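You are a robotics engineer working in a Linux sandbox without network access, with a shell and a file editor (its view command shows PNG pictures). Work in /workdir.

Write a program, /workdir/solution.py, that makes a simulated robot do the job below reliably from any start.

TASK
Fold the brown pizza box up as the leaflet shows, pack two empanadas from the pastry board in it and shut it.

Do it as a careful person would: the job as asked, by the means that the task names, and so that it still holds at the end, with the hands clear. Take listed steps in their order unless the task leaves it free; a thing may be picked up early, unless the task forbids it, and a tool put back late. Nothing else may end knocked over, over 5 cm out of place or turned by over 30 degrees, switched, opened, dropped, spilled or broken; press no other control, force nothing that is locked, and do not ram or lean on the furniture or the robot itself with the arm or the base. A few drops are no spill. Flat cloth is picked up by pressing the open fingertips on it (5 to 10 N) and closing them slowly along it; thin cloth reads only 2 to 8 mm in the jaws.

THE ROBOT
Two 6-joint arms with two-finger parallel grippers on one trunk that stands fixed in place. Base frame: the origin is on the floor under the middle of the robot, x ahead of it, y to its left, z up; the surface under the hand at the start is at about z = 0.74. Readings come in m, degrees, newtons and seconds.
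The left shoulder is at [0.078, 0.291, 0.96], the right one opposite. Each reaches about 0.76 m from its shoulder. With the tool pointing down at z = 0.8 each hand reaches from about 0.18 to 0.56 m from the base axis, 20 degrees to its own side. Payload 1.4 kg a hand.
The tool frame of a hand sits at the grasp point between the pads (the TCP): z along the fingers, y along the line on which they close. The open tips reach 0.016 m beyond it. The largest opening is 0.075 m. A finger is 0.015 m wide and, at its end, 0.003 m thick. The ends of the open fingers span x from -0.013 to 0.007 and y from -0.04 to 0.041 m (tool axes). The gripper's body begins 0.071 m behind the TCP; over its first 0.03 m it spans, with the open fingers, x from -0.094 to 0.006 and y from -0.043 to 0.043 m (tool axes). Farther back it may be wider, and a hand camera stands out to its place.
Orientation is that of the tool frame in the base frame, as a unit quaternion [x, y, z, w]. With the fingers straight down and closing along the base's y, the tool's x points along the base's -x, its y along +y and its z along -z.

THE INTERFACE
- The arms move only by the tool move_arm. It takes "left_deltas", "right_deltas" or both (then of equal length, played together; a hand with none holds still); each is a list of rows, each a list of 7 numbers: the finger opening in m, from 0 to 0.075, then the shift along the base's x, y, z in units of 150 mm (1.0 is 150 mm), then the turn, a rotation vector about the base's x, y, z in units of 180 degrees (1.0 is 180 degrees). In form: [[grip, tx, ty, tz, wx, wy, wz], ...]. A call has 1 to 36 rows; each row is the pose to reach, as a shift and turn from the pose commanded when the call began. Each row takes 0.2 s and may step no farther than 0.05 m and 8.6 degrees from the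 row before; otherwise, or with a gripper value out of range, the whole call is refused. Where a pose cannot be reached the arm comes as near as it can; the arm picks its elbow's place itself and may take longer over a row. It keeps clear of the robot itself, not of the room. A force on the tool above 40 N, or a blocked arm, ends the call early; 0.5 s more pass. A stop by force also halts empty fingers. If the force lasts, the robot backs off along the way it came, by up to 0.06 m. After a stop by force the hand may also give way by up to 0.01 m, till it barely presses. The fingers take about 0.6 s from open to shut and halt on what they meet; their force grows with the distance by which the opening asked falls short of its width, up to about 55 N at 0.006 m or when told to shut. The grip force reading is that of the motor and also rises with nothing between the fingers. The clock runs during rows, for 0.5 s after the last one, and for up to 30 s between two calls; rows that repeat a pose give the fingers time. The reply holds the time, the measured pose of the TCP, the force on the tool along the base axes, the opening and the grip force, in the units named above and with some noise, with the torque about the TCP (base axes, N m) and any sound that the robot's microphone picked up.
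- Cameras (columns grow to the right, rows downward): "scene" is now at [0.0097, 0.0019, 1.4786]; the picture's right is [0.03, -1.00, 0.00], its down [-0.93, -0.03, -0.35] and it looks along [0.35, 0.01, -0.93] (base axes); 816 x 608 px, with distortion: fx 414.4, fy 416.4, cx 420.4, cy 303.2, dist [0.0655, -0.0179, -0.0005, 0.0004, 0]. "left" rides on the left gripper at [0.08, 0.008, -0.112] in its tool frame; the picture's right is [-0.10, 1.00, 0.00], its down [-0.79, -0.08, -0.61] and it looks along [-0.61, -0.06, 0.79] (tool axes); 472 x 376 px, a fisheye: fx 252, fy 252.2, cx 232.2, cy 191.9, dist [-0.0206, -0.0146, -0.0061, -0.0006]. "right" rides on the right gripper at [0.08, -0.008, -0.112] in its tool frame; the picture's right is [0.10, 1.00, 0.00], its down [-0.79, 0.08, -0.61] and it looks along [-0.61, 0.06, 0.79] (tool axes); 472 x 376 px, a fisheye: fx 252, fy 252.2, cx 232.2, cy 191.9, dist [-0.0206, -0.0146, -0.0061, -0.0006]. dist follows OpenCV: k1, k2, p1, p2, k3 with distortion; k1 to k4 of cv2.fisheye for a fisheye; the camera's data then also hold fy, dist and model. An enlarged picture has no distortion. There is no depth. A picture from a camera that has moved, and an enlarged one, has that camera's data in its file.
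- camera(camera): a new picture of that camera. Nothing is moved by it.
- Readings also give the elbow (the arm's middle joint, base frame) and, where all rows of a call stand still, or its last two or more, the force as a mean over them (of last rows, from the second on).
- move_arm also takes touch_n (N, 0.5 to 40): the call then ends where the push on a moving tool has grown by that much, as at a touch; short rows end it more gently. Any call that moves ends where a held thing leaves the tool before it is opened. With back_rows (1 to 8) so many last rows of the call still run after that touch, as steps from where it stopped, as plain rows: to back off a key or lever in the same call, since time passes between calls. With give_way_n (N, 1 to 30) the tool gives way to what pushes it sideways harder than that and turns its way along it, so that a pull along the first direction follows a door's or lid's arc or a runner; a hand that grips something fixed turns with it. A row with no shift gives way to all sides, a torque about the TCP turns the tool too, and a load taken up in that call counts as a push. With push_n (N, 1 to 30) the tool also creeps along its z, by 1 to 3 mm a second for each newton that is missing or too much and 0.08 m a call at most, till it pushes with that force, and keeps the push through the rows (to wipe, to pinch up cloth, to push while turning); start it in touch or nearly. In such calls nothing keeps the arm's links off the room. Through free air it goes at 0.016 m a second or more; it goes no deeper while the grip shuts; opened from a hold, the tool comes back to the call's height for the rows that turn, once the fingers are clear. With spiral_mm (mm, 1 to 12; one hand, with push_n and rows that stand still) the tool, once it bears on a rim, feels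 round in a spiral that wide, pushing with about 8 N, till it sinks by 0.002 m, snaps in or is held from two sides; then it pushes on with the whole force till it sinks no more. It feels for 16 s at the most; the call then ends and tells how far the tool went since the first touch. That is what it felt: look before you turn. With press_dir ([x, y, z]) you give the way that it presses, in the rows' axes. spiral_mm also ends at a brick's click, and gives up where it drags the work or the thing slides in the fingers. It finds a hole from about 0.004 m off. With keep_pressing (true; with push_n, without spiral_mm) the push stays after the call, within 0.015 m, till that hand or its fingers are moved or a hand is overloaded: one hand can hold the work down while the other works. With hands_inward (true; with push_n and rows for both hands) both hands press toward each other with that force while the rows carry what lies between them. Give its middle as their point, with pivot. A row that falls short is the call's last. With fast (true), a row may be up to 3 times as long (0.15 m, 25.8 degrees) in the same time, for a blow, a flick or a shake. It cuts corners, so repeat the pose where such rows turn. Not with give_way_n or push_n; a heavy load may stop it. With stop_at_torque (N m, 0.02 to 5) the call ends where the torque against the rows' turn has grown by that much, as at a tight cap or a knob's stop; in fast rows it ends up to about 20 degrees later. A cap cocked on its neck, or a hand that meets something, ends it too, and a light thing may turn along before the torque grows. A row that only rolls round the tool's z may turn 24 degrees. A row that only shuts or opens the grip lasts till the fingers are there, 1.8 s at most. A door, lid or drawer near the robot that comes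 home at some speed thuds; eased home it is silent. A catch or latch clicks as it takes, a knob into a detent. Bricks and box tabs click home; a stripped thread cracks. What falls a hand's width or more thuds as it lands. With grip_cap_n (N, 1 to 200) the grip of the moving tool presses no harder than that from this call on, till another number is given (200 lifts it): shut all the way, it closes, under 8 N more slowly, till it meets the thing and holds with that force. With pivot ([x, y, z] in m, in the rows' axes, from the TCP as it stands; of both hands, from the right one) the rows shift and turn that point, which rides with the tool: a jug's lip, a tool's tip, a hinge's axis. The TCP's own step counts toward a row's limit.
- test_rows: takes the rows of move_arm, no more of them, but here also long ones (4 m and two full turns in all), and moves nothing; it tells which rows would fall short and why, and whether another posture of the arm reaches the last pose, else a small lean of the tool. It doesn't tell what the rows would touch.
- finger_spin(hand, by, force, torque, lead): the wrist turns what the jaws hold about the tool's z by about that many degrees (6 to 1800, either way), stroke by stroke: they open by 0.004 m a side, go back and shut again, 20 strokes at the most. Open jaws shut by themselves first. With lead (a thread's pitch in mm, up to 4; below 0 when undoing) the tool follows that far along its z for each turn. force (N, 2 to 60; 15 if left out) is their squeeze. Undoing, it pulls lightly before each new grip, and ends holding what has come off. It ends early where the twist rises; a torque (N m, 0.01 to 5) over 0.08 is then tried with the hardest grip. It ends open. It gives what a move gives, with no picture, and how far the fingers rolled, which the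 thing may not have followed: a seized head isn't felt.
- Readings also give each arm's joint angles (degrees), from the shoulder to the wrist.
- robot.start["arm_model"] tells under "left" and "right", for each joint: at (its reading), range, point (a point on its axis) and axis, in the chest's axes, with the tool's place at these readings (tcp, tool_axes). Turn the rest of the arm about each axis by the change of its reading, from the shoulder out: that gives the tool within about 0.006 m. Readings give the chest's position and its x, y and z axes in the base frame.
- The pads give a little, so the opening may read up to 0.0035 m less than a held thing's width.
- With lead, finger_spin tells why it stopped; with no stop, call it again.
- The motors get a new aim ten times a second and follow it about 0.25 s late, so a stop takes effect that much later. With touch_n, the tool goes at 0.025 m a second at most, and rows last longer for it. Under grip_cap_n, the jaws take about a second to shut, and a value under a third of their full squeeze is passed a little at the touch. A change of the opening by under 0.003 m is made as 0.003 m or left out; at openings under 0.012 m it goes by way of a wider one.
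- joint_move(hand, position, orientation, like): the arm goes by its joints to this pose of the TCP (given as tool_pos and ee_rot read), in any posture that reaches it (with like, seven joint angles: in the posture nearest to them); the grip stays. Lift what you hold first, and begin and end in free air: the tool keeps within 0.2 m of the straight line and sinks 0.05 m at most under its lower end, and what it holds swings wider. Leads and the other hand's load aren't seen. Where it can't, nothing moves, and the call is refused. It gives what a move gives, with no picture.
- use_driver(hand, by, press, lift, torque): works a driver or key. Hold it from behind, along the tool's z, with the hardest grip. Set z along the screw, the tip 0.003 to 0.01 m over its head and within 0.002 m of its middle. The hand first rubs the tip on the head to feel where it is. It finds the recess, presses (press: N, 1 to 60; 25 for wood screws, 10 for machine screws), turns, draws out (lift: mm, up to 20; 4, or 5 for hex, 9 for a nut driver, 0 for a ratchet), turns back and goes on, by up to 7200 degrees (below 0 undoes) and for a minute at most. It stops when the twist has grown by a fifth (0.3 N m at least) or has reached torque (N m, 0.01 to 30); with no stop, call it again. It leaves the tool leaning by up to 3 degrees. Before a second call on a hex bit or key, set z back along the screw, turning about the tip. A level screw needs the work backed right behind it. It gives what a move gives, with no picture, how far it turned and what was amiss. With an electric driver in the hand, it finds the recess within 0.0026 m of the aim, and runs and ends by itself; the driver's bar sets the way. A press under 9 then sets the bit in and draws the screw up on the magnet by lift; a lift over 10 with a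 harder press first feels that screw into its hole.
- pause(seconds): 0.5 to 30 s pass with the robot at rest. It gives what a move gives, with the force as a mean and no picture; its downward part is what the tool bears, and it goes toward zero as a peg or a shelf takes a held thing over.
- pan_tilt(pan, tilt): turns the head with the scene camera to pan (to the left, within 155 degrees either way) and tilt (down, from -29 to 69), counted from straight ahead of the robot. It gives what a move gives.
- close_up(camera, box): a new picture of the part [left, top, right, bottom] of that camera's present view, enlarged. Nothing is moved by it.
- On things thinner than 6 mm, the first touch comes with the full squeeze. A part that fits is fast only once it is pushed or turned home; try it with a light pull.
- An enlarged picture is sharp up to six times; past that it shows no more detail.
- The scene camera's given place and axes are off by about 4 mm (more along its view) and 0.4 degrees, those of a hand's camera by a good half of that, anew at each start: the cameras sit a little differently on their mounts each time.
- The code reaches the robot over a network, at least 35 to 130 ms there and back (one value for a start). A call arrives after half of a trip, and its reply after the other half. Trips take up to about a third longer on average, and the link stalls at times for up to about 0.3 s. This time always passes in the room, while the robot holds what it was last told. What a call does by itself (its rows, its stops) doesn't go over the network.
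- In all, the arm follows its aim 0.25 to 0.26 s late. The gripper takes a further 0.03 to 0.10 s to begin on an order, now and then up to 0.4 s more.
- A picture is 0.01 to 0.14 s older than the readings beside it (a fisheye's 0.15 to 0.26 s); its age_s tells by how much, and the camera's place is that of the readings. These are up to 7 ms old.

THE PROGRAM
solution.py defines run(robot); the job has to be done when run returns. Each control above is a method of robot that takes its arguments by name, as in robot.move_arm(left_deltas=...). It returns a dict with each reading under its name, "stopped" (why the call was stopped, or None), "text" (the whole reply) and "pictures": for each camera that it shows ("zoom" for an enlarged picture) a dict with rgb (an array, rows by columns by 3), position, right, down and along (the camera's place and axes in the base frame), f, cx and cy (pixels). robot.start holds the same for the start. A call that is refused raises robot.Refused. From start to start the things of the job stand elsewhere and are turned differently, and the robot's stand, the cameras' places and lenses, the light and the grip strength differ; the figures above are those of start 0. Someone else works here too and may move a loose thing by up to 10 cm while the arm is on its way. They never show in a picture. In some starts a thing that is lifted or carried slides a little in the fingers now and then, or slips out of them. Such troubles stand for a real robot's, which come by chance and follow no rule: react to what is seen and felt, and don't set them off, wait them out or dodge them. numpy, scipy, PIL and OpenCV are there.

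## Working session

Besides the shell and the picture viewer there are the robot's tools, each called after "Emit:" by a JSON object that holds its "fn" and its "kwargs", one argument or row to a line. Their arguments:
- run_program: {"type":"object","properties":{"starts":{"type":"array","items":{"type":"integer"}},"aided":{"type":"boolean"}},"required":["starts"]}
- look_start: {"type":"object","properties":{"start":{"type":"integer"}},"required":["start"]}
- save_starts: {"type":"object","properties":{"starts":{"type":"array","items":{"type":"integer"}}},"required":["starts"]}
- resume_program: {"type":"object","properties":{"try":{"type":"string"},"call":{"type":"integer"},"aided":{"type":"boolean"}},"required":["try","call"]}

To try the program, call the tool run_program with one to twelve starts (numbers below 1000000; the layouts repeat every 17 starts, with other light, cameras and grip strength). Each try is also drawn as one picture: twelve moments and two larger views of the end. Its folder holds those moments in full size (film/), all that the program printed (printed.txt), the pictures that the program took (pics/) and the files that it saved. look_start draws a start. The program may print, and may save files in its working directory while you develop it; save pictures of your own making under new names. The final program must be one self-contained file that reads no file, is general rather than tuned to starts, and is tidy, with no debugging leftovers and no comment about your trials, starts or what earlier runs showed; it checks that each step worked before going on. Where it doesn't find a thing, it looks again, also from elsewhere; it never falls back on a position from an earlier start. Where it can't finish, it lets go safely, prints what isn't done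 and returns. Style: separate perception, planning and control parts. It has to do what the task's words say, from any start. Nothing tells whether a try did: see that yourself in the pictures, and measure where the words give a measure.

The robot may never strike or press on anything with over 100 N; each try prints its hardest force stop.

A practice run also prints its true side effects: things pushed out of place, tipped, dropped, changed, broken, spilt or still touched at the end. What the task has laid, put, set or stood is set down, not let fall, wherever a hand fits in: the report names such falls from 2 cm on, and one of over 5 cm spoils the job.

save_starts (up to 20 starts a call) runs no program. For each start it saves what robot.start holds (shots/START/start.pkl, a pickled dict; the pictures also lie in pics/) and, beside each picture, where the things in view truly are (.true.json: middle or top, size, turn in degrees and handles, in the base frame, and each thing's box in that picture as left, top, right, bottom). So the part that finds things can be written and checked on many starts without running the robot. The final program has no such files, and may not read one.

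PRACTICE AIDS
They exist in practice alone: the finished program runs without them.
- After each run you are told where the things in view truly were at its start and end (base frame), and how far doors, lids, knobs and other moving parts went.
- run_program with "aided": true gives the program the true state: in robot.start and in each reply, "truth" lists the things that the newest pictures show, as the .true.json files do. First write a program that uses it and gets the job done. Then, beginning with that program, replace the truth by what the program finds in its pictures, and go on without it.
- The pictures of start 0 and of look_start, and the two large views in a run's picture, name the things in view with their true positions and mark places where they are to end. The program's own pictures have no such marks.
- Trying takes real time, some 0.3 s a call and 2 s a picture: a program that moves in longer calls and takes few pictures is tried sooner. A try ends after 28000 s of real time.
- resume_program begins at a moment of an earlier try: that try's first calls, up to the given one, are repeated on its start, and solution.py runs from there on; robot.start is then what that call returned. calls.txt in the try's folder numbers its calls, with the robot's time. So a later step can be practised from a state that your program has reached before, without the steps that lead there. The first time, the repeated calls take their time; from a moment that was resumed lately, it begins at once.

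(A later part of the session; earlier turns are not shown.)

```bash
cd /workdir && cat src/f_planning.py src/c_kinematics.py; cat dev/hooks.py dev/lg.py dev/build.py
```

```text
# ---------------------------------------------------------------------------------------
# Planning: how to hold the hands, how to get them there, and where the box has to lie
# ---------------------------------------------------------------------------------------

def stances(cameras, leans_u, leans_v):
    """All (camera, lean, cost); the first value of each list is the best one."""
    return [(camera, (u, v), abs(camera - cameras[0]) / 60 + np.hypot(u - leans_u[0], v - leans_v[0]) / 20)
            for camera in cameras for u in leans_u for v in leans_v if np.hypot(u, v) <= 46]


def level_stances(cameras, leans):
    """Stances that keep both fingertips at one height: they lean toward the camera's side, or away."""
    return [(camera, lean * np.array(cos_sin(camera)), 0.3 * i + abs(lean - leans[0]) / 15)
            for i, camera in enumerate(cameras) for lean in leans]


def holders(hand, box, spots, force):
    sign = 1 if hand == "left" else -1
    cameras = (135, 90, 180, 240) if hand == "left" else (230, 120, 180, 270, 320)
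    return [Hold(hand, box, camera, lean, cost + 0.3 * i, spot=spot, force=force) for i, spot in enumerate(spots)
            for camera, lean, cost in stances(cameras, (0, -20, 15), (10 * sign, 25 * sign))]


class Planner:
    """`spare` is 1 when planning ahead, for a box that may yet end up a little off, and else 0."""

    IDEAL = np.array([385, 90, 8])
    PLACES = np.array(list(itertools.product(range(250, 500, 15), range(-30, 241, 30), range(-25, 36, 10))))
    PARK = {"left": (260, 450, 980), "right": (260, -450, 980)}

    def __init__(self, arms):
        self.arms, self.surroundings = arms, None

    def shapes(self, stroke, spare):
        """The arm at each of the stroke's keys, as it will be and as it is commanded; None if one won't do."""
        arm, keys = self.arms[stroke.hand], stroke.keys()
        aims, postures = [stroke.hover(), *keys] if type(stroke).hover is not Stroke.hover else keys, []
        for aim in aims:
            q = arm.chain.joints(aim.tcp, aim.axes)
            postures.append(q)
            if not (arm.allows(q, 4 + 2 * spare) and arm.allows(arm.pushing(q, aim.wrench), 2 + 2 * spare)):
                return None
        shapes = []
        for aim, q in zip(aims, postures):
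            shape, asked = both = arm.shapes(q, aim.opening, aim.wrench)
            if (min(shape.shelf_gap + 8, asked.shelf_gap) < 8 * spare
                    or not self.surroundings.clear_of(shape.hand, 8 + 6 * spare, stroke.at_food)
                    or not self.surroundings.on_table(shape.hand, 5 * spare)
                    or (aim.box or stroke.box).distance(shape.above_tips, stroke.touches) < 0.8):
                return None
            shapes.append(both)
        return shapes[-len(keys):]

    def choose(self, teams, spare=0):
        """The cheapest strokes, one for each role of a team, that reach and keep clear of everything."""
        shapes = lru_cache(None)(lambda stroke: self.shapes(stroke, spare))
        teams = [team for team in teams if all(any(map(shapes, role)) for role in team)]
        choices = sorted((strokes for team in teams for strokes in itertools.product(*team)),
                         key=lambda strokes: sum(stroke.cost for stroke in strokes))
        best, widest = None, 10 + 4 * spare
        for strokes in itertools.islice((strokes for strokes in choices if all(map(shapes, strokes))), 400):
            if len(strokes) == 1:
                return strokes
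            first, second = map(shapes, strokes)
            gap = np.inf
            for a, b in reversed(list(itertools.zip_longest(first, second, fillvalue=second[-1]))):
                gap = min(gap, *(p.gap(q) for p, q in zip(a, b)))
                if gap < widest:
                    break
            if gap >= 18:
                return strokes
            if gap > widest:
                best, widest = strokes, gap
        return best

    def route(self, hand, aim, box):
        """Goals that take a hand, which is already clear of the box, to an aim."""
        arm, still = self.arms[hand], self.arms[other(hand)]
        still = still.shapes(*still.goal)
        start, end = arm.goal[0], arm.chain.joints(aim.tcp, aim.axes)
        if not arm.allows(end, 1.5):
            raise NoWay(f"the {hand} hand cannot reach")

        def moved(q, up=0, swing=0):
            linkage = arm.chain.linkage(q + swing * np.radians(25 if hand == "left" else -25) * np.eye(6)[0])
            return np.clip(arm.chain.joints(linkage.tcp + up * Z, linkage.axes), *(arm.chain.limits + [0.1, -0.1]).T
                           + arm.offsets)

        def room(q):
            shape, asked = arm.shapes(q, max(aim.opening, arm.opening))
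            return np.array([min(shape.gap(still[0]), asked.gap(still[1])) - 20, box.distance(shape.hand) - 15,
                             min(shape.shelf_gap + 8, asked.shelf_gap),
                             shape.hand[:, 2].min() - box.origin[2] - 55,
                             0 if self.surroundings is None or self.surroundings.clear_of(shape.hand, 8) else -20])

        middle, needed, best = (start + end) / 2, np.minimum(np.minimum(room(start), room(end)), 0), (-np.inf, None)
        for vias in ([], [moved(middle, 70)], [moved(end, 60)], [moved(start, 80), moved(end, 80)], [moved(end, 0, 1)],
                     [moved(start, 0, 1), moved(end, 0, 1)], [moved(start, 80, 1), moved(end, 80, 1)],
                     [moved(start, 150), moved(end, 150)], [moved(start, 150, 1), moved(end, 150)]):
            path = []
            for a, b in zip([start, *vias], [*vias, end]):
                length = norm(arm.chain.linkage(b).tcp - arm.chain.linkage(a).tcp)
                rows = 1 + int(max(length / 36, np.abs(b - a).max() / 0.11))
                path += [a + t * (b - a) for t in (easing(rows) if b is end else np.arange(1, rows + 1) / rows)]
            best = max(best, (min((room(q) - needed).min() for q in path), path), key=lambda pair: pair[0])
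            if best[0] > -3:
                break
        note("route", hand, round(best[0]), len(best[1])) if best[0] <= -3 else None
        if best[0] < -10:
            raise NoWay(f"no free way for the {hand} hand")
        return [(q, aim.opening, NO_WRENCH) for q in best[1]]

    def lies_free(self, box, margin, overhang=0):
        """Whether the box's floor is on the known table, and all of the box clear of other things."""
        corners = box.corners()
        rim = np.vstack([np.linspace(c, np.roll(c, 1, 0), 8).reshape(-1, 3) for c in corners.values()])
        return (self.surroundings.on_table(corners["floor"], margin - overhang)
                and self.surroundings.clear_of(rim, margin))

    def way(self, box, goal):
        """The strokes that move the box to the goal."""
        (x, y, yaw), (goal_x, goal_y, goal_yaw) = box.place, goal.place
        for via in ([], [box.placed(goal_x, goal_y, yaw)], [box.placed(x, y, goal_yaw)], [box.placed(x, goal_y, yaw)]):
            way = [box, *via, goal]
            if all(self.lies_free(box.placed(*a.place + t * (b.place - a.place)), 0, overhang=25)
                   for a, b in zip(way, way[1:]) for t in (0.25, 0.5, 0.75, 1)):
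                strokes = self.choose(self.movers(box, way[1:]))
                if strokes:
                    return strokes
        return None

    def movers(self, box, way):
        """A closed front wall is a handle; else two hands press on panels that lie flat."""
        teams = []
        if box.angles["inner wall"] > 80:
            teams.append(([Tow("right", box, *stance, way=way) for stance in level_stances((180,), (10, 0, 22, 32))],))
        for i, spots in enumerate([(98, -98), (160, -30), (35, -98), (200, 20)]):
            if (spots[0] < HALF_V or box.angles["back wall"] < 6) and (spots[1] > -HALF_V or box.angles["front wall"] < 6):
                teams.append([[Drag(hand, box, camera, lean, cost + 3 + i / 3, way=way, spot=(0, v), partner=(0, partner),
                                    shoulder=self.arms[hand].chain.base)
                               for camera, lean, cost in stances(180 - sign * np.array([90, 45, 0]), (0, 15),
                                                                 sign * np.array([15, 30]))]
                              for hand, sign, v, partner in zip(HANDS, (1, -1), spots, spots[::-1])])
        return teams

    def relocation(self, box, needs):
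        """The strokes that bring the box to where the longest run of the coming needs can be met.

        A need is a function that gives the teams for a box, and the creases' angles at that time.
        """
        weights = np.array([1, 0.7, 2.5])
        costs = (np.linalg.norm((self.PLACES - self.IDEAL) * weights, axis=1)
                 + 0.4 * np.linalg.norm((self.PLACES - box.place) * weights, axis=1))
        for spare in (1, 0):
            best, most, patience = None, 0, 120
            for place in self.PLACES[np.argsort(costs)]:
                goal = box.placed(*place)

                def met(index):
                    teams, angles = needs[index]
                    state = goal.folded(angles)
                    return self.lies_free(state, 8 + 6 * spare) and self.choose(teams(state), spare)

                if not self.lies_free(goal, 8):
                    continue
                strokes = all(map(met, range(most, -1, -1))) and self.way(box, goal)
                if strokes:
                    best, most = strokes, next((i for i in range(most + 1, len(needs)) if not met(i)), len(needs))
                patience -= bool(best)
                if most == len(needs) or not patience:
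                    break
            if best:
                note("relocation", best, best[0].way[-1].place, "spare", spare, "serves", most, "of", len(needs))
                return best
        return None


# ---------------------------------------------------------------------------------------
# The arms' kinematics and shape
# ---------------------------------------------------------------------------------------

class Chain:
    """The six joints of an arm: swing, shoulder, elbow, wrist pitch, wrist yaw and roll."""

    def __init__(self, start, hand):
        model, used = start["arm_model"][hand], [0, 1, 3, 4, 5, 6]
        chest = np.array(start["chest position"])
        points, axes = 1000 * (np.array(model["point"])[used] + chest), np.array(model["axis"])[used]
        tcp, tool = 1000 * (np.array(model["tcp"]) + chest), np.array(model["tool_axes"]).T
        wrist = points[4] + axes[4] * ((points[5] - points[4]) @ axes[4])
        self.base = np.r_[points[0, :2], points[1, 2]]
        self.lengths = np.linalg.norm(np.diff([self.base, *points[1:4], wrist], axis=0), axis=1).tolist()
        self.wrist = (wrist - tcp) @ tool
        q = self.joints(tcp, tool)
        signs = np.sign((self.linkage(q).joint_axes * axes).sum(1))
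        travel = np.radians(np.array(model["range"]) - np.array(model["at"])[:, None])[used]
        self.limits = np.sort(q[:, None] + signs[:, None] * travel, axis=1)
        self.limits[2, 0] = np.radians(8)       # a straighter elbow is too near its dead point

    def joints(self, tcp, axes):
        """The joint angles for this pose of the tool; beyond reach, those of the stretched arm."""
        offset, upper, fore, drop = self.lengths
        wrist = tcp + axes @ self.wrist - self.base
        swing = atan2(wrist[1], wrist[0])
        out, across = np.array([[cos(swing), sin(swing), 0], [-sin(swing), cos(swing), 0]])
        x, z = axes[:, 0], axes[:, 2]
        pitch = atan2(z @ out, z[2]) % (2 * np.pi)
        far, high = wrist @ out - offset - drop * sin(pitch), wrist[2] - drop * cos(pitch)
        elbow = acos(max(-1, min(1, (far ** 2 + high ** 2 - upper ** 2 - fore ** 2) / (2 * upper * fore))))
        shoulder = atan2(far, high) - atan2(fore * sin(elbow), upper + fore * cos(elbow))
        yaw_axis = sin(pitch) * Z - cos(pitch) * out
        yaw, roll = asin(max(-1, min(1, z @ across))), atan2(x @ cross(z, yaw_axis), -(x @ yaw_axis))
        return np.array([swing, shoulder, elbow, pitch - shoulder - elbow, yaw, roll])

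    def linkage(self, q):
        out, across = np.array([[cos(q[0]), sin(q[0]), 0], [-sin(q[0]), cos(q[0]), 0]])
        points = [self.base]
        for length, pitch in zip(self.lengths, (np.pi / 2, q[1], q[1] + q[2], q[1] + q[2] + q[3])):
            along = sin(pitch) * out + cos(pitch) * Z
            points.append(points[-1] + length * along)
        yaw_axis, z = cross(along, across), along * cos(q[4]) + across * sin(q[4])
        x = cross(z, yaw_axis) * sin(q[5]) - yaw_axis * cos(q[5])
        axes = np.array([x, cross(z, x), z]).T
        return Linkage(points[-1] - axes @ self.wrist, axes, np.array(points + points[-1:]),
                       np.array([Z, across, across, across, yaw_axis, -z]))


@dataclass
class Linkage:
    tcp: np.ndarray
    axes: np.ndarray
    joint_points: np.ndarray
    joint_axes: np.ndarray

    def torques(self, wrench):
        """At the joints, for a force and a torque that the tool exerts at its TCP."""
        return (self.joint_axes * (np.cross(self.tcp - self.joint_points, wrench[:3]) + wrench[3:])).sum(1)

    def loads(self):
        """About what the arm's own weight puts on each joint, in N m."""
        _, shoulder, elbow, pitch, wrist, _ = self.joint_points
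        places = np.array([(shoulder + elbow) / 2, elbow, (elbow + pitch) / 2, pitch,
                           wrist + 39.5 * self.joint_axes[4], self.tcp + self.axes @ (-40, 0, -110)])
        masses, last_joint = np.array([1.0, 0.5, 0.6, 0.4, 0.4, 0.9]), np.array([1, 1, 2, 2, 3, 5])
        levers = (np.cross(places[None] - self.joint_points[:, None], -Z) * self.joint_axes[:, None]).sum(2)
        return 0.0098 * (levers * masses * (last_joint >= np.arange(6)[:, None])).sum(1)


def _shell(*spans):
    grid = np.stack(np.meshgrid(*(np.linspace(a, b, int(np.ceil((b - a) / 12)) + 1) for a, b in spans)), -1)
    outer = np.ones(grid.shape[:3], bool)
    outer[1:-1, 1:-1, 1:-1] = False
    return grid[outer]


def _finger():
    depths, backs, thicknesses = np.array([(0, 1, 2), (12, -7, 3.5), (24, -18, 5), (36, -33, 8),
                                           (48, -52, 13), (60, -74, 18), (72, -94, 22), (84, -94, 22)]).T
    points = []
    for depth in (*range(0, 48, 4), 48, 60, 72, 84):
        back, thickness = np.interp(depth, depths, backs), np.interp(depth, depths, thicknesses)
        for x in np.linspace(back, 6, 2 + int((6 - back) / (5 if depth < 48 else 12))):
            points += [(x, 0, TIP[2] - depth), (x, thickness, TIP[2] - depth)]
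    return np.array(points)


# In the tool's axes: the end of the shut fingers, one finger, and the rest of the hand.
TIP = np.array([3.5, 0, 16.0])
FINGER = _finger()
PALM = _shell((-92, 4), (-43, 43), (-97, -66))
CAMERA = np.vstack([_shell((66, 102), (-20, 20), (-142, -106)), _shell((-10, 66), (-10, 10), (-146, -126))])
WIDEST = 75.0
SHELF_FRONT, SHELF_LEVELS = 160.0, (790.0, 955.0)       # the shelf on the robot's trunk


class Shape:
    """An arm in one posture: points on its hand, and balls that cover its links and motors."""

    RADII = np.r_[[38] * 6, 60, [36] * 6, 48, 41, 36, 36, 41, 31, 31]

    def __init__(self, linkage, opening):
        self.linkage = linkage
        finger = FINGER + (0, max(opening, 0) / 2, 0)
        finger[:, 1] = np.minimum(finger[:, 1], 60 + 0.2 * finger[:, 0])
        self.local = np.vstack([finger, finger * (1, -1, 1), PALM, CAMERA])
        self.hand = self.local @ linkage.axes.T + linkage.tcp

    @cached_property
    def balls(self):
        (_, shoulder, elbow, pitch, wrist, _), axes = self.linkage.joint_points, self.linkage.joint_axes
        bulge = cross(pitch - elbow, axes[1]) / norm(pitch - elbow)
        return np.vstack([np.linspace(shoulder, elbow, 7), np.linspace(elbow + 45 * bulge, pitch + 12 * bulge, 8)[1:-1],
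                          np.linspace(pitch, wrist, 3), wrist + np.outer((35, 64), axes[4]),
                          wrist - np.outer((30, 55), axes[5])])

    @cached_property
    def tree(self):
        return cKDTree(self.hand)

    @property
    def above_tips(self):
        return self.hand[self.local[:, 2] < TIP[2] - 14]

    @property
    def shelf_gap(self):
        x, _, z = np.vstack([self.hand, self.balls[-7:]]).T
        beside = np.maximum(np.maximum(SHELF_LEVELS[0] - z, z - SHELF_LEVELS[1]), 0)
        gaps = np.where(beside > 0, np.hypot(np.maximum(x - SHELF_FRONT, 0), beside), x - SHELF_FRONT)
        return min(gaps[:-7].min(), (gaps[-7:] - self.RADII[-7:]).min())

    def gap(self, other):
        return min(self.tree.query(other.hand, distance_upper_bound=40)[0].min(),
                   (self.tree.query(other.balls)[0] - self.RADII).min(),
                   (other.tree.query(self.balls)[0] - self.RADII).min(),
                   (np.linalg.norm(self.balls[:, None] - other.balls, axis=2) - self.RADII[:, None] - self.RADII).min())

    def solids(self):
        """Convex pieces that cover the arm: fingers and palm first."""
        cuts = np.cumsum([len(FINGER), len(FINGER), len(PALM)])
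        cube = np.array(list(itertools.product((-1.1, 1.1), repeat=3)))
        return np.split(self.hand, cuts) + [ball + radius * cube for ball, radius in zip(self.balls, self.RADII)]


# ================================ DEV HOOKS ================================
import pickle as _pickle, time as _time, os as _os, traceback as _tb
np.set_printoptions(precision=1, suppress=True, linewidth=200)
DEV = dict(truth=False, stop=None, resume=None, views=True)
DEV.update(DEV_OPTIONS)
_S = dict(n=0, clock=0.0, truth={}, tbox=None, cpu=_time.process_time(), things=[], offset=None)
_NAMES = {"left side": "near side", "right side": "far side", "left front ear": "near front ear", "right front ear": "far front ear",
          "left back ear": "near back ear", "right back ear": "far back ear", "left lid wing": "near wing", "right lid wing": "far wing",
          "lid flap": "flap"}
_SHORT = {"near side": "NS", "far side": "FS", "near front ear": "NFE", "far front ear": "FFE", "near back ear": "NBE", "far back ear": "FBE",
          "near wing": "NW", "far wing": "FW", "flap": "FL", "front wall": "W", "wall top": "WT", "inner wall": "IW", "back wall": "BW", "lid": "L"}


def note(*a):
    with open("log.txt", "a") as f:
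        print(_S["n"], f"{_S['clock']:.0f}s", " ".join(map(str, a)).replace("array", "").replace("np.float64", ""), file=f)


def _take_truth(reply):
    _S["clock"] = reply.get("clock", _S["clock"])
    fresh = {}
    for t in reply.get("truth", []) or []:
        name = t["name"].replace("brown pizza box", "").strip()
        if t["name"] == "brown pizza box":
            _S["tbox"] = np.array([1000 * t["centre"][0], 1000 * t["centre"][1], t["yaw"], t.get("tilt", 0)])
        elif "now" in t and t["name"].startswith("brown pizza box"):
            fresh[_NAMES.get(name, name)] = t["now"]
    if reply.get("truth"):
        _S["truth"].update(fresh)
        _S["fresh"] = fresh
        _S["things"] = [t for t in reply["truth"] if not t["name"].startswith("brown pizza box")]


_call = Bot.call


def _dev_call(self, name, **arguments):
    cpu = _time.process_time() - _S["cpu"]
    if cpu > 4:
        note(f"cpu {cpu:.1f}")
    reply = _call(self, name, **arguments)
    _S["n"] += 1
    _take_truth(reply)
    for line in reply["text"].splitlines():
        if line.startswith("heard") or "short" in line:
            note("TEXT", line[:200])
    _S["cpu"] = _time.process_time()
    return reply


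Bot.call = _dev_call


def _angles(angles):
    return " ".join(f"{_SHORT[k]}={v:.0f}" for k, v in sorted(angles.items()) if k in _SHORT and abs(v) > 0.45)


def _place():
    return "" if _S["tbox"] is None else f"|{_S['tbox'][0]:.0f},{_S['tbox'][1]:.0f},{_S['tbox'][2]:.0f}" + (f" tilt{_S['tbox'][3]}" if _S["tbox"][3] else "")


def note_move(bot, stroke):
    arm = bot.arms[stroke.hand]
    aim, pose = arm.aim, arm.pose
    note("  ", type(stroke).__name__, stroke.hand[0], "tip", stroke.box.local(pose.tcp + pose.axes @ TIP), "goal",
         np.round(stroke.box.local(aim.tcp + aim.axes @ TIP)).astype(int), "F", np.round(aim.wrench[:3] @ stroke.box.axes).astype(int),
         f"o{arm.opening:.0f}", _angles({k: v for k, v in _S.get("fresh", {}).items() if abs(v - _S.get("shown", {}).get(k, 0)) > 0.6}), _place())
    _S["shown"] = {**_S.get("shown", {}), **{k: v for k, v in _S.get("fresh", {}).items() if abs(v - _S.get("shown", {}).get(k, 0)) > 0.6}}


class _Pickler(_pickle.Pickler):
    def persistent_id(self, obj):
        if isinstance(obj, type) and globals().get(obj.__name__) is obj:
            return obj.__name__
        if obj is not None and obj is _S.get("robot"):
            return "ROBOT"


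class _Unpickler(_pickle.Unpickler):
    def persistent_load(self, name):
        return _S.get("robot") if name == "ROBOT" else globals()[name]


def _dump(obj, path):
    with open(path, "wb") as f:
        _Pickler(f, 4).dump(obj)


def _load(path):
    with open(path, "rb") as f:
        return _Unpickler(f).load()


class _Stop(BaseException):
    pass


def note_step(job, step):
    note("STEP", step.what, "box", job.box.place, _angles(job.box.angles), "TRUE", _angles(_S["truth"]), _place())
    if DEV["views"]:
        _dump((job, {k: v for k, v in _S.items() if k != "robot"}), f"ck_{_S['n']}.pkl")
    if DEV["stop"] and DEV["stop"] in step.what:
        raise _Stop()


def note_look(job, tag, box, watch):
    fresh = _S.get("fresh", {})
    errors = " ".join(f"{_SHORT[k]}:{box.angles[k]:.0f}/{fresh[k]:.0f}" + "!" * int(abs(box.angles[k] - fresh[k]) > 5) if k in fresh else f"{_SHORT[k]}:{box.angles[k]:.0f}/?"
                      for k in (watch or {}))
    note(tag.upper(), box.place, errors, "" if _S["tbox"] is None else f"err{box.place - _S['tbox'][:3]}")
    if DEV["truth"] and (tag == "look" or watch):
        box.angles.update({k: v for k, v in _S["truth"].items() if k in (watch or {})})
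        box._frames = None


def note_view(eyes, tag, view, box, watch=None, guess=None):
    if DEV["views"]:
        v = copy.copy(view)
        v.rgb, v.hidden = cv2.imencode('.png', view.rgb, [cv2.IMWRITE_PNG_COMPRESSION, 1])[1], (np.packbits(view.hidden), view.hidden.shape)
        _os.makedirs("views", exist_ok=True)
        _dump(dict(tag=tag, view=v, box=box, watch=watch, guess=guess, truth=dict(_S["truth"]), fresh=dict(_S.get("fresh", {})), tbox=_S["tbox"],
                   things=_S["things"], n=_S["n"]), f"views/{_S['n']:03d}.pkl")


def note_food(found):
    true = [(np.round(1000 * np.array(t["centre"])), round(t["yaw"] % 180)) for t in _S["things"] if t["name"] == "empanada"]
    note("empanadas", [(e.middle, e.foot, round(e.yaw)) for e in found], "TRUE", true)


Stroke.__repr__ = lambda self: f"{type(self).__name__}({self.hand}, {self.camera:.0f}, {self.lean})"
_relocate = Job.relocate


def _dev_relocate(self):
    if DEV["stop"] == "relocate":
        _dump((self, {k: v for k, v in _S.items() if k != "robot"}), f"ck_{_S['n']}.pkl")
        raise _Stop()
    return _relocate(self)


Job.relocate = _dev_relocate
_run = run


def run(robot):
    _S["robot"] = robot
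    _take_truth(robot.start)
    try:
        if DEV["resume"]:
            job, state = _load(DEV["resume"])
            _S.update(state)
            fresh = Job.__new__(Job)
            if DEV.get("steps", True):
                names = [s.what for s in job.steps]
                job.steps = [s for s in make_steps() if s.what in names]
            for arm in job.bot.arms.values():
                arm.read(robot.start)
            exec(DEV.get("do", ""), globals(), dict(job=job))
            try:
                job.work()
            except GiveUp as reason:
                note("GAVE UP", reason)
                print("gave up", reason)
        else:
            _run(robot)
        note("END", "TRUE", _angles(_S["truth"]), _place())
    except _Stop:
        note("STOPPED")
    except Exception:
        note("CRASH", _tb.format_exc())
        print("CRASH", _tb.format_exc()[-400:])
import sys,re,glob
# lg.py RUNPATTERN [from to] : overview (no range) or detail
for f in sorted(glob.glob(f'/workdir/runs/{sys.argv[1]}/log.txt')):
    print('==',f.split('/')[3]); lo,hi=(int(sys.argv[2]),int(sys.argv[3])) if len(sys.argv)>3 else (None,None); cur=''
    for l in open(f):
        l=re.sub(r' +',' ',l.rstrip()).replace('[ ','[').replace(' ]',']').replace('. ',' ').replace('.]',']'); w=l.split(' ')
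        if not w[0].isdigit():
            if lo is None and 'Error' in l: print(l[:160])
            continue
        if lo is not None:
            if lo<=int(w[0])<=hi and w[2] not in('cpu',): print(w[0],' '.join(w[2:])[:190].replace(' tip ',' ').replace('goal','>'))
            continue
        if w[2]=='STEP':
            print(cur) if cur else None; cur=w[0]+' '+' '.join(w[3:]).split(' box [')[0].replace('the ','')[:22]+':'
        elif w[2]=='strokes': cur+=' '+'+'.join(m[0]+m[1][0].upper() for m in re.findall(r'(\w+)\((left|right)',l))
        elif w[2] in('LOOK','GLANCE') and ':' in l: cur+=' '+' '.join(re.findall(r'\w+:-?\d+/[-?\d]+!?',l))+';'
        elif w[2]=='SETBACK': cur+=f' SB@{w[0]}('+l[-42:]+')'
        elif w[2]=='relocation': cur+=f' RELOC@{w[0]}'+re.findall(r'\) (\[.*?\]) spare',l)[0]
        elif w[2] in('STOP','CRASH','END','lost','GAVE'): cur+=f' {w[2]}@{w[0]}'+(' '+' '.join(w[3:])[:110] if w[2]=='END' else '')
    if cur: print(cur)
import sys,re,ast
parts='a_base b_perception c_kinematics d_control d_eyes e_strokes f_planning g_job'.split()
src=''.join(open(f'/workdir/src/{p}.py').read() for p in parts)
def dev(options):
    return src+f'\nDEV_OPTIONS = {options!r}\n'+open('/workdir/dev/hooks.py').read()
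def final():
    lines=[l for l in src.split('\n') if not re.search(r'\bnote(_\w+)?\(',l)]
    out='\n'.join(lines)
    out=re.sub(r'except Setback as setback:','except Setback:',out)
    ast.parse(out); assert 'dev_' not in out
    return out
if __name__=='__main__':
    if sys.argv[1:2]==['final']: text=final()
    else:
        o={}
        for a in sys.argv[1:]:
            k,v=a.split('=',1); o[k]={'1':True,'0':False}.get(v,v)
        text=dev(o)
    ast.parse(text); open('/workdir/solution.py','w').write(text); print('built',text.count('\n'),'lines')
```

```bash
cd /workdir && python3 dev/lg.py '076_start44' | cut -c1-260; python3 dev/lg.py '076_start35' | cut -c1-260
```

```text
== 076_start44
 RELOC@9[325 180 5]
88 lift inner wall's edge: FirstLiftL IW:4/-0; IW:3/-0;
108 lift inner wall's edge: FirstLiftL IW:3/-0; IW:8/-0!;
126 lift inner wall's edge: FirstLiftL IW:5/-0!; IW:5/-0!;
146 lift inner wall's edge: FirstLiftL IW:6/-0!; IW:2/-0;
166 lift inner wall's edge: FirstLiftL IW:9/-0!; IW:8/-0!; END@182 TRUE WT=1 |328,170,5
== 076_start35
 RELOC@9[355 150 15]
90 lift inner wall's edge: FirstLiftL IW:0/-0; IW:7/1!;
108 lift inner wall's edge: FirstLiftL IW:9/1!; IW:14/4!;
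122 lift inner wall's edge: FirstLiftL IW:14/4!; IW:13/8;
142 raise far side: FirstLiftL FS:3/0 FFE:-2/0 FBE:0/0; FS:5/6 FFE:-2/0 FBE:0/0;
158 raise far side: SweepL+HoldR FS:87/86 FFE:-14/? FBE:-16/-16;
209 raise near side: FirstLiftL NS:2/0 NFE:-2/0 NBE:-0/0; NS:19/15 NFE:0/0 NBE:-0/0;
227 raise near side: SweepR+HoldL NS:87/88 NFE:-34/? NBE:-32/-33;
274 fold near back ear in: RELOC@276[370 180 15] lost@298 RELOC@303[370 180 15] lost@325 RELOC@330[370 180 15] lost@352 SB@355(he near back ear in the hands cannot reach) NBE:-35/-33 NS:86/87;
357 fold near back ear in: RELOC@359[370 180 15] lost@381 RELOC@386[370 180 15] lost@402 RELOC@407[370 180 15] lost@429 SB@432(he near back ear in the hands cannot reach) NBE:-32/-33 NS:86/87;
434 fold near back ear in: RELOC@436[370 180 15] lost@458 RELOC@463[370 180 15] lost@485 RELOC@490[370 180 15] lost@512 SB@515(he near back ear in the hands cannot reach) NBE:-30/-33 NS:86/87;
517 fold near back ear in: RELOC@519[370 180 15] lost@535 RELOC@540[370 180 15] lost@562 RELOC@567[370 180 15] lost@589 SB@592(he near back ear in the hands cannot reach) NBE:-30/-33 NS:85/87; END@594 TRUE FBE=-16 FFE=-15 FS=73 IW=8 NBE=-33 NFE=-33 NS=87 WT=4 
```

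```bash
cd /workdir && python3 dev/lg.py '076_start44' 0 146; python3 dev/lg.py '076_start35' 274 330
```

```text
== 076_start44
7 blank [322.2 86.3 1.6] ((0.9830198458977503), (0.9852395262506629)) 221 [-0.1 -2.9 0.2]
7 edges ((215.47085132541054), (570.1255128047216))
8 LOOK [322.9 86.3 1.6] err[0.9 0.3 0.6]
9 empanadas [(([258.4, -207]), (754.0), 92), (([348.7, -188.2]), (754.0), 102)] TRUE [(([257., -207., 769]), 95), (([348., -188., 769]), 107)]
9 relocation (Drag(left, 90, [0 15]), Drag(right, 270, [0 -15])) [325 180 5] spare 1 serves 3 of 22
14 LOOK [322.9 86.3 1.6] err[0.9 0.3 0.6]
18 drag [325 180 5] [327.1 169.9 4.9] |326,146,4
20 drag [323.2 188.6 5.1] [325.5 180.9 5.2] |326,155,4
27 LOOK [325.8 155.8 4.7] err[0.8 0.8 0.7]
28 empanadas [(([257.1, -207.5]), (754.0), 93), (([349 , -188.4]), (754.0), 101)] TRUE [(([257., -207., 769]), 95), (([348., -188., 769]), 107)]
33 sighting left 62 [-0.3 -0.1 -3.8] [9.3 -5.3 0.1]
36 sighting left 124 [-0.3 0.4 -2.8] [7.3 5.9 2.4]
41 sighting left 89 [-0.2 0.6 -2.3] [-0.3 4.2 3.1]
46 sighting left 100 [0.3 0.2 -3.7] [11.7 2 1.8]
49 LOOK [325.8 155.8 4.7] err[0.8 0.8 0.7]
49 left offsets [0.1 -0.2 0.5 -0.1 -0.4 -3.3] mount [-3.8 0.5 -0.4] foot [4.3 -1.5 1.8] misfits [-0.6 -1 -0.7 -0.2 -0.6 -1.7 -0.2 0.2 0.3 -0.8 0.1 1 0.4 -0.2 0.7 0.4 0.3 2.6 0.5 1 -0.3 1 -0.1 -
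52 GLANCE LEFT [326 154.8 4.3] err[1 -0.2 0.3]
54 Hold l [-0.8 20.3 4.3] > [0 20 3] F [0 0 -6] o0 |325,155,4
54 left offsets [0.2 -0.1 0.4 -0.1 -0.4 -3.3] mount [-3.7 0.4 -2.1] foot [3.9 -1.7 0.4] misfits [-0.6 -1.1 -0.7 -0.2 -0.6 -1.7 -0.2 0.3 0.4 -0.8 0 1 0.4 -0.3 0.7 0.4 0.3 2.6 0.5 1 -0.2 1 -0.1 -
63 sighting right 108 [-1.7 -1.1 -0] [0.7 0.2 -3.9]
68 sighting right 132 [-1.1 -0.2 -1.4] [2.7 0.5 -3.9]
71 sighting right 91 [-1.4 -0.2 -1] [4.2 -0.5 -7]
76 sighting right 108 [-1.8 -0.6 -0.2] [3.6 -3.9 -5.3]
79 LOOK [325.8 155.5 4.7] err[0.8 0.5 0.7]
79 right offsets [-0.7 1.3 -0.1 -0.3 -1.2 0.2] mount [-0.2 0.8 -2.4] foot [-2.9 2.2 1.7] misfits [-0.6 0.9 -1.5 -0.5 -1.3 1.2 0.1 0.7 2.7 1 0.1 -2 0 0.1 0.4 -0.3 -0.2 -1.5 0.4 -2.4 -0.9 -0.8 -0
82 GLANCE RIGHT [327.2 157.5 4.9] err[2.2 2.5 0.9]
84 Hold r [-53.8 -61.7 -0.2] > [-50 -60 3] F [0 0 -6] o0 |325,155,4
84 right offsets [-0.6 1.4 -0.5 0 -1.2 0.1] mount [-0.1 0.4 0.3] foot [-2.5 1.1 3.4] misfits [-0.5 1.1 -1.6 -0.5 -1.2 1.2 0.4 0.5 2.6 1 0.1 -2.1 0 0.2 0.3 -0.3 -0.2 -1.6 0.1 -2.7 -1.2 -0.8 -0.2
88 STEP lift the inner wall's edge off the table box [325.8 155.5 4.7] TRUE |325,155,4
88 strokes (FirstLift(left, 180, [-0 0]),)
91 GLANCE LEFT [324.8 151.8 4.7] IW:4/-0 err[-0.2 -3.2 0.7]
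93 FirstLift l [-1.5 -139 7.2] > [0 -138 8] F [0 0 0] o75 |325,155,4
101 FirstLift l [-1.6 -138.5 -1.5] > [0 -138 1] F [0 0 -29] o74 |325,155,4
103 FirstLift l [0 -134.4 0.1] > [0 -135 2] F [0 0 -29] o64 WT=1 |326,154,4
105 FirstLift l [-1.2 -124.4 7.3] > [0 -130 16] F [0 0 -29] o35 |326,160,5
107 FirstLift l [2.9 -141.3 80.1] > [0 -140 75] F [0 0 0] o75 |326,160,5
108 GLANCE LEFT [327 157.5 4.5] IW:3/-0 err[1 -2.5 -0.5]
108 STEP lift the inner wall's edge off the table box [327 157.5 4.5] TRUE WT=1 |326,160,5
108 strokes (FirstLift(left, 180, [-0 0]),)
111 GLANCE LEFT [324.5 156.5 5.3] IW:3/-0 err[-1.5 -3.5 0.3]
113 FirstLift l [-2.1 -135.2 7.9] > [0 -138 8] F [0 0 0] o75 |326,160,5
119 FirstLift l [-0.8 -138.7 -1.8] > [0 -138 1] F [0 0 -29] o74 |326,160,5
121 FirstLift l [0.6 -137 0.4] > [0 -135 2] F [0 0 -29] o61 |326,158,5
123 FirstLift l [-1.1 -124 6.6] > [0 -133 16] F [0 0 -29] o34 |326,160,5
125 FirstLift l [0.4 -143.8 76.1] > [0 -144 75] F [0 0 0] o75 |326,160,5
126 GLANCE LEFT [327.2 160.5 4.3] IW:8/-0! err[1.2 0.5 -0.7]
126 STEP lift the inner wall's edge off the table box [327.2 160.5 4.3] TRUE WT=0 |326,160,5
126 strokes (FirstLift(left, 180, [-0 0]),)
129 GLANCE LEFT [326 156.5 5.5] IW:5/-0! err[0 -3.5 0.5]
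131 FirstLift l [0.2 -136.7 8] > [0 -138 8] F [0 0 0] o75 |326,160,5
139 FirstLift l [-2.4 -136.3 -3.3] > [0 -138 1] F [0 0 -29] o74 |326,160,5
141 FirstLift l [-0.2 -135.6 0.2] > [0 -135 2] F [0 0 -29] o62 |327,158,5
143 FirstLift l [-1.7 -123.7 7.6] > [0 -131 16] F [0 0 -29] o38 |327,163,5
145 FirstLift l [2 -145.2 80] > [0 -142 75] F [0 0 0] o75 |327,163,5
146 GLANCE LEFT [328 163.5 4.3] IW:5/-0! err[1 0.5 -0.7]
146 STEP lift the inner wall's edge off the table box [328 163.5 4.3] TRUE |327,163,5
146 strokes (FirstLift(left, 180, [-0 0]),)
== 076_start35
274 LOOK [356.3 159.9 26.9] NS:87/88 NFE:-34/? NBE:-32/-33 err[-3.7 -1.1 -0.1]
274 STEP fold the near back ear in box [356.3 159.9 26.9] FBE=-16 FFE=-16 FS=86 IW=8 NBE=-33 NFE=-33 NS=88 TRUE FBE=-16 FFE=-16 FS=86 IW=8 NBE=-33 NFE=-33 NS=88 WT=4 |360,161,27
275 LOOK [356.3 159.9 26.9] err[-3.7 -1.1 -0.1]
276 empanadas [(([445.8, -182.7]), (754.0), 122), (([511.2, -114.4]), (754.0), 142)] TRUE [(([447., -182., 769]), 130), (([511., -114., 769]), 142)]
276 relocation (Drag(left, 90, [0 15]), Drag(right, 270, [0 -15])) [370 180 15] spare 1 serves 9 of 17
281 LOOK [356.3 160.1 26.9] err[-3.7 -0.9 -0.1]
285 drag [370 180 15] [386.1 178.5 7.2] |360,161,26
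287 drag [356.3 181.2 21.6] [353.8 176.1 25.1] |352,161,30
289 drag [372.1 184.4 12.1] [388.2 181.1 4.6] |352,162,30
291 drag [356.3 182.7 21.4] [353.4 179.1 24.6] |340,159,37
298 lost ((0.9939228694754203), (0.7958552592680187)) [-33.1 -21.8 22.2]
300 LOOK [337.1 158.3 37.3] err[-2.9 -0.7 0.3]
301 empanadas [(([445.3, -182.1]), (754.0), 120), (([511.1, -114.3]), (754.0), 141)] TRUE [(([447., -182., 769]), 130), (([511., -114., 769]), 142)]
302 LOOK [337.1 158.3 37.3] err[-2.9 -0.7 0.3]
303 empanadas [(([445.3, -182.1]), (754.0), 120), (([511.2, -114.4]), (754.0), 142)] TRUE [(([447., -182., 769]), 130), (([511., -114., 769]), 142)]
303 relocation (Drag(left, 90, [0 15]), Drag(right, 270, [0 -15])) [370 180 15] spare 1 serves 9 of 17
308 LOOK [336.6 158.5 37.3] err[-3.4 -0.5 0.3]
312 drag [370 180 15] [379.7 180.7 9.3] |342,162,35
314 drag [361.8 179.4 19.8] [357.6 177.8 23] |335,158,40
316 drag [373.5 181.4 12.3] [379.8 182 7.4] |342,164,34
318 drag [364.7 179.5 19.2] [363.1 178.3 21.3] |333,157,42
325 lost ((0.9942482094597257), (0.7669256985400754)) [-40.1 -23.6 27.1]
327 LOOK [330 156.6 42] err[-3 -0.4 0]
328 empanadas [(([445.1, -182.1]), (754.0), 120), (([511.1, -114.3]), (754.0), 141)] TRUE [(([447., -182., 769]), 130), (([511., -114., 769]), 142)]
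329 LOOK [330.2 156.3 42.2] err[-2.8 -0.7 0.2]
330 empanadas [(([445.4, -182]), (754.0), 120), (([511.2, -114.4]), (754.0), 142)] TRUE [(([447., -182., 769]), 130), (([511., -114., 769]), 142)]
330 relocation (Drag(left, 90, [0 15]), Drag(right, 270, [0 -15])) [370 180 15] spare 1 serves 9 of 17
```

```bash
cd /workdir && for s in 39 41 45 50; do python3 dev/lg.py 076_start$s | cut -c1-220; done
```

```text
== 076_start39
 RELOC@9[460 90 15]
92 lift inner wall's edge: FirstLiftR IW:4/-0; IW:4/6;
112 lift inner wall's edge: FirstLiftR IW:6/6; IW:5/7;
130 raise far side: FirstLiftL FS:3/0 FFE:-0/0 FBE:0/0; SB@135(se the far side the left hand cannot reach) FS:0/? FFE:-0/? FBE:-2/?;
139 raise far side: FirstLiftL FS:2/0 FFE:0/0 FBE:0/0; FS:13/4! FFE:0/0 FBE:-2/0;
155 raise far side: FirstLiftL FS:8/4 FFE:0/0 FBE:0/0; FS:8/4 FFE:0/0 FBE:0/0;
171 raise far side: FirstLiftL FS:12/4! FFE:0/0 FBE:0/0; FS:12/6! FFE:0/0 FBE:-0/0;
185 raise far side: RELOC@189[460 90 15] SweepL+HoldR FS:6/? FFE:0/? FBE:0/?;
247 raise far side: SweepL+HoldR FS:8/? FFE:0/? FBE:0/0;
280 raise far side: SweepL+HoldR FS:76/? FFE:-0/? FBE:-2/-1;
321 raise far side: SweepL+HoldR FS:77/? FFE:0/? FBE:-0/-1; END@350 TRUE FBE=-1 FFE=-1 FS=75 IW=7 WT=1 |465,93,8
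== 076_start41
 RELOC@7[415 150 15]
92 lift inner wall's edge: FirstLiftL IW:2/0; IW:8/5;
112 lift inner wall's edge: FirstLiftL IW:10/5!; IW:14/10;
132 raise far side: FirstLiftL FS:6/0! FFE:0/0 FBE:0/0; FS:13/14 FFE:0/0 FBE:0/0;
152 raise far side: SweepL+HoldR FS:85/? FFE:-7/? FBE:-8/-8;
203 raise near side: FirstLiftL NS:26/0! NFE:0/0 NBE:-3/0; NS:16/16 NFE:0/0 NBE:0/0;
223 raise near side: SweepR+HoldL NS:85/84 NFE:-17/? NBE:-18/-17;
268 fold near back ear in: EarFoldL+HoldR NBE:92/89 NS:80/79;
295 fold near front ear in: EarFoldR+HoldL NFE:92/? NS:79/78;
320 fold far back ear in: EarFoldL+HoldR FBE:86/84 FS:78/?;
347 fold far front ear in: RELOC@349[385 210 -5] RELOC@372[385 210 -5] EarFoldL+HoldR FFE:88/? FS:78/?;
422 straighten far side: StraightenL+HoldR FS:85/?;
441 straighten near side: StraightenR+HoldL NS:85/85;
460 fold front wall over a: RELOC@462[385 120 -5] FrontWallR+HoldL W:90/? WT:76/? IW:114/?;
562 bend lid's far wing up: FirstLiftL FW:2/0; FW:16/20;
582 bend lid's far wing up: CurlL FW:24/20; FW:34/34;
598 bend lid's far wing up: CurlL FW:35/34; FW:53/52;
618 bend lid's near wing u: FirstLiftL NW:8/0!; NW:16/18;
634 bend lid's near wing u: CurlL NW:19/18; NW:33/34;
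654 bend lid's near wing u: RELOC@658[385 120 -5] CurlL NW:34/34; NW:49/50;
693 bend lid's flap up: FirstLiftL FL:0/0; FL:22/19;
713 bend lid's flap up: CurlL FL:18/19; FL:29/31;
729 bend lid's flap up: CurlL FL:30/31; FL:94/90;
751 crease back wall: RaiseLidL+HoldR BW:27/30 L:4/-0 NW:52/50;
786 pack two empanadas: PlaceR SB@789(empanadas the empanada is not where it was)
793 pack two empanadas: PlaceR
829 pack two empanadas: PlaceR SB@832(empanadas the empanada is not where it was)
836 pack two empanadas: PlaceR
870 shut lid: HookL+GuideR lost@909 BW:47/44 L:3/6 NW:50/49 FW:58/?;
911 shut lid: RELOC@913[430 60 15] HookL+GuideR BW:40/48! L:39/29! NW:89/57! FW:54/?;
967 shut lid: RELOC@969[385 90 5] HookL+GuideR BW:84/83 L:60/59 NW:86/86 FW:32/33;
1023 shut lid: HookL+GuideR lost@1062 BW:83/82 L:62/62 NW:85/86 FW:28/?;
1064 shut lid: HookL+GuideR lost@1103 BW:83/82 L:62/? NW:86/? FW:27/?;
1105 shut lid: HookL+GuideR lost@1144 BW:82/? L:62/? NW:84/? FW:28/?; END@1146 TRUE BW=82 FBE=89 FFE=90 FS=89 FW=29 FL=90 W=89 IW=89 L=62 NBE=89 NFE=90 NS=89 NW=86 WT=90 |486,15,7
== 076_start45
 RELOC@9[385 90 5]
84 lift inner wall's edge: FirstLiftR IW:0/-0; IW:2/4;
98 lift inner wall's edge: FirstLiftR IW:0/4; IW:10/12;
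118 raise far side: FirstLiftL FS:0/0 FFE:-3/0 FBE:0/0; FS:0/2 FFE:-1/0 FBE:0/0;
140 raise far side: FirstLiftL FS:3/2 FFE:-2/0 FBE:0/0; FS:10/7 FFE:-2/0 FBE:0/0;
160 raise far side: SweepL+HoldR FS:86/85 FFE:-11/? FBE:-10/-11;
209 raise near side: FirstLiftL NS:2/0 NFE:-1/0 NBE:0/0; STOP@226 SB@226(the commanded pose is now the measured one) NS:12/12 NFE:0/? NBE:0/0;
234 raise near side: FirstLiftL NS:15/12 NFE:0/0 NBE:0/0; NS:14/19 NFE:0/0 NBE:-1/0;
254 raise near side: SweepR+HoldL NS:87/87 NFE:-32/? NBE:-32/-32;
299 fold near back ear in: EarFoldL+HoldR NBE:90/88 NS:82/82;
326 fold near front ear in: EarFoldR+HoldL NFE:92/? NS:80/80;
353 fold far back ear in: EarFoldL+HoldR FBE:83/83 FS:78/?;
380 fold far front ear in: RELOC@382[385 90 5] RELOC@405[385 90 5] RELOC@430[385 90 5] SB@453(he far front ear in the hands cannot reach) FFE:-12/? FS:78/?;
455 fold far front ear in: RELOC@457[385 90 5] EarFoldR+HoldL FFE:86/? FS:80/?;
507 straighten far side: StraightenL+HoldR FS:87/?;
526 straighten near side: StraightenL+HoldR NS:88/88;
545 fold front wall over a: FrontWallR+HoldL W:12/? WT:18/? IW:66/?;
632 fold front wall over a: FrontWallR+HoldL W:12/? WT:17/? IW:48/?;
709 fold front wall over a: FrontWallR+HoldL W:12/? WT:32/? IW:32/?;
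790 fold front wall over a: FrontWallR+HoldL W:13/? WT:41/? IW:22/?;
871 fold front wall over a: FrontWallR+HoldL W:8/? WT:58/? IW:5/?; END@950 TRUE FBE=82 FFE=87 FS=86 W=13 IW=22 NBE=87 NFE=89 NS=88 WT=39 |390,87,7
== 076_start50
 RELOC@9[370 150 15]
84 lift inner wall's edge: FirstLiftL IW:2/-0; IW:8/4;
102 lift inner wall's edge: FirstLiftL IW:10/4!; IW:14/8!;
118 raise far side: FirstLiftL FS:4/0 FFE:-1/0 FBE:0/0; FS:12/15 FFE:0/0 FBE:0/0;
134 raise far side: RELOC@138[370 150 5] SweepL+HoldR FS:84/? FFE:-7/? FBE:-8/-8;
206 raise near side: FirstLiftL NS:0/0 NFE:0/0 NBE:-2/0; NS:17/16 NFE:0/0 NBE:-0/0;
224 raise near side: SweepR+HoldL NS:88/89 NFE:-36/? NBE:-34/-36;
273 fold near back ear in: EarFoldL+HoldR NBE:88/87 NS:81/82;
300 fold near front ear in: RELOC@302[370 150 15] EarFoldR+HoldL NFE:83/? NS:79/79;
346 fold far back ear in: EarFoldL+HoldR FBE:88/88 FS:76/?;
373 fold far front ear in: RELOC@375[370 180 -5] EarFoldL+HoldR FFE:89/? FS:78/?;
425 straighten far side: StraightenL+HoldR FS:84/?;
444 straighten near side: StraightenR+HoldL NS:89/90;
463 fold front wall over a: FrontWallR+HoldL W:52/? WT:67/? IW:52/?;
554 fold front wall over a: FrontWallR+HoldL W:6/? WT:60/? IW:38/?;
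629 fold front wall over a: FrontWallR+HoldL W:5/? WT:65/? IW:36/?;
708 fold front wall over a: FrontWallR+HoldL W:6/? WT:62/? IW:38/?;
787 fold front wall over a: FrontWallR+HoldL W:8/? WT:56/? IW:42/?; END@866 TRUE FBE=88 FFE=87 FS=82 W=13 IW=50 NBE=86 NFE=76 NS=89 WT=43 |371,190,5
```

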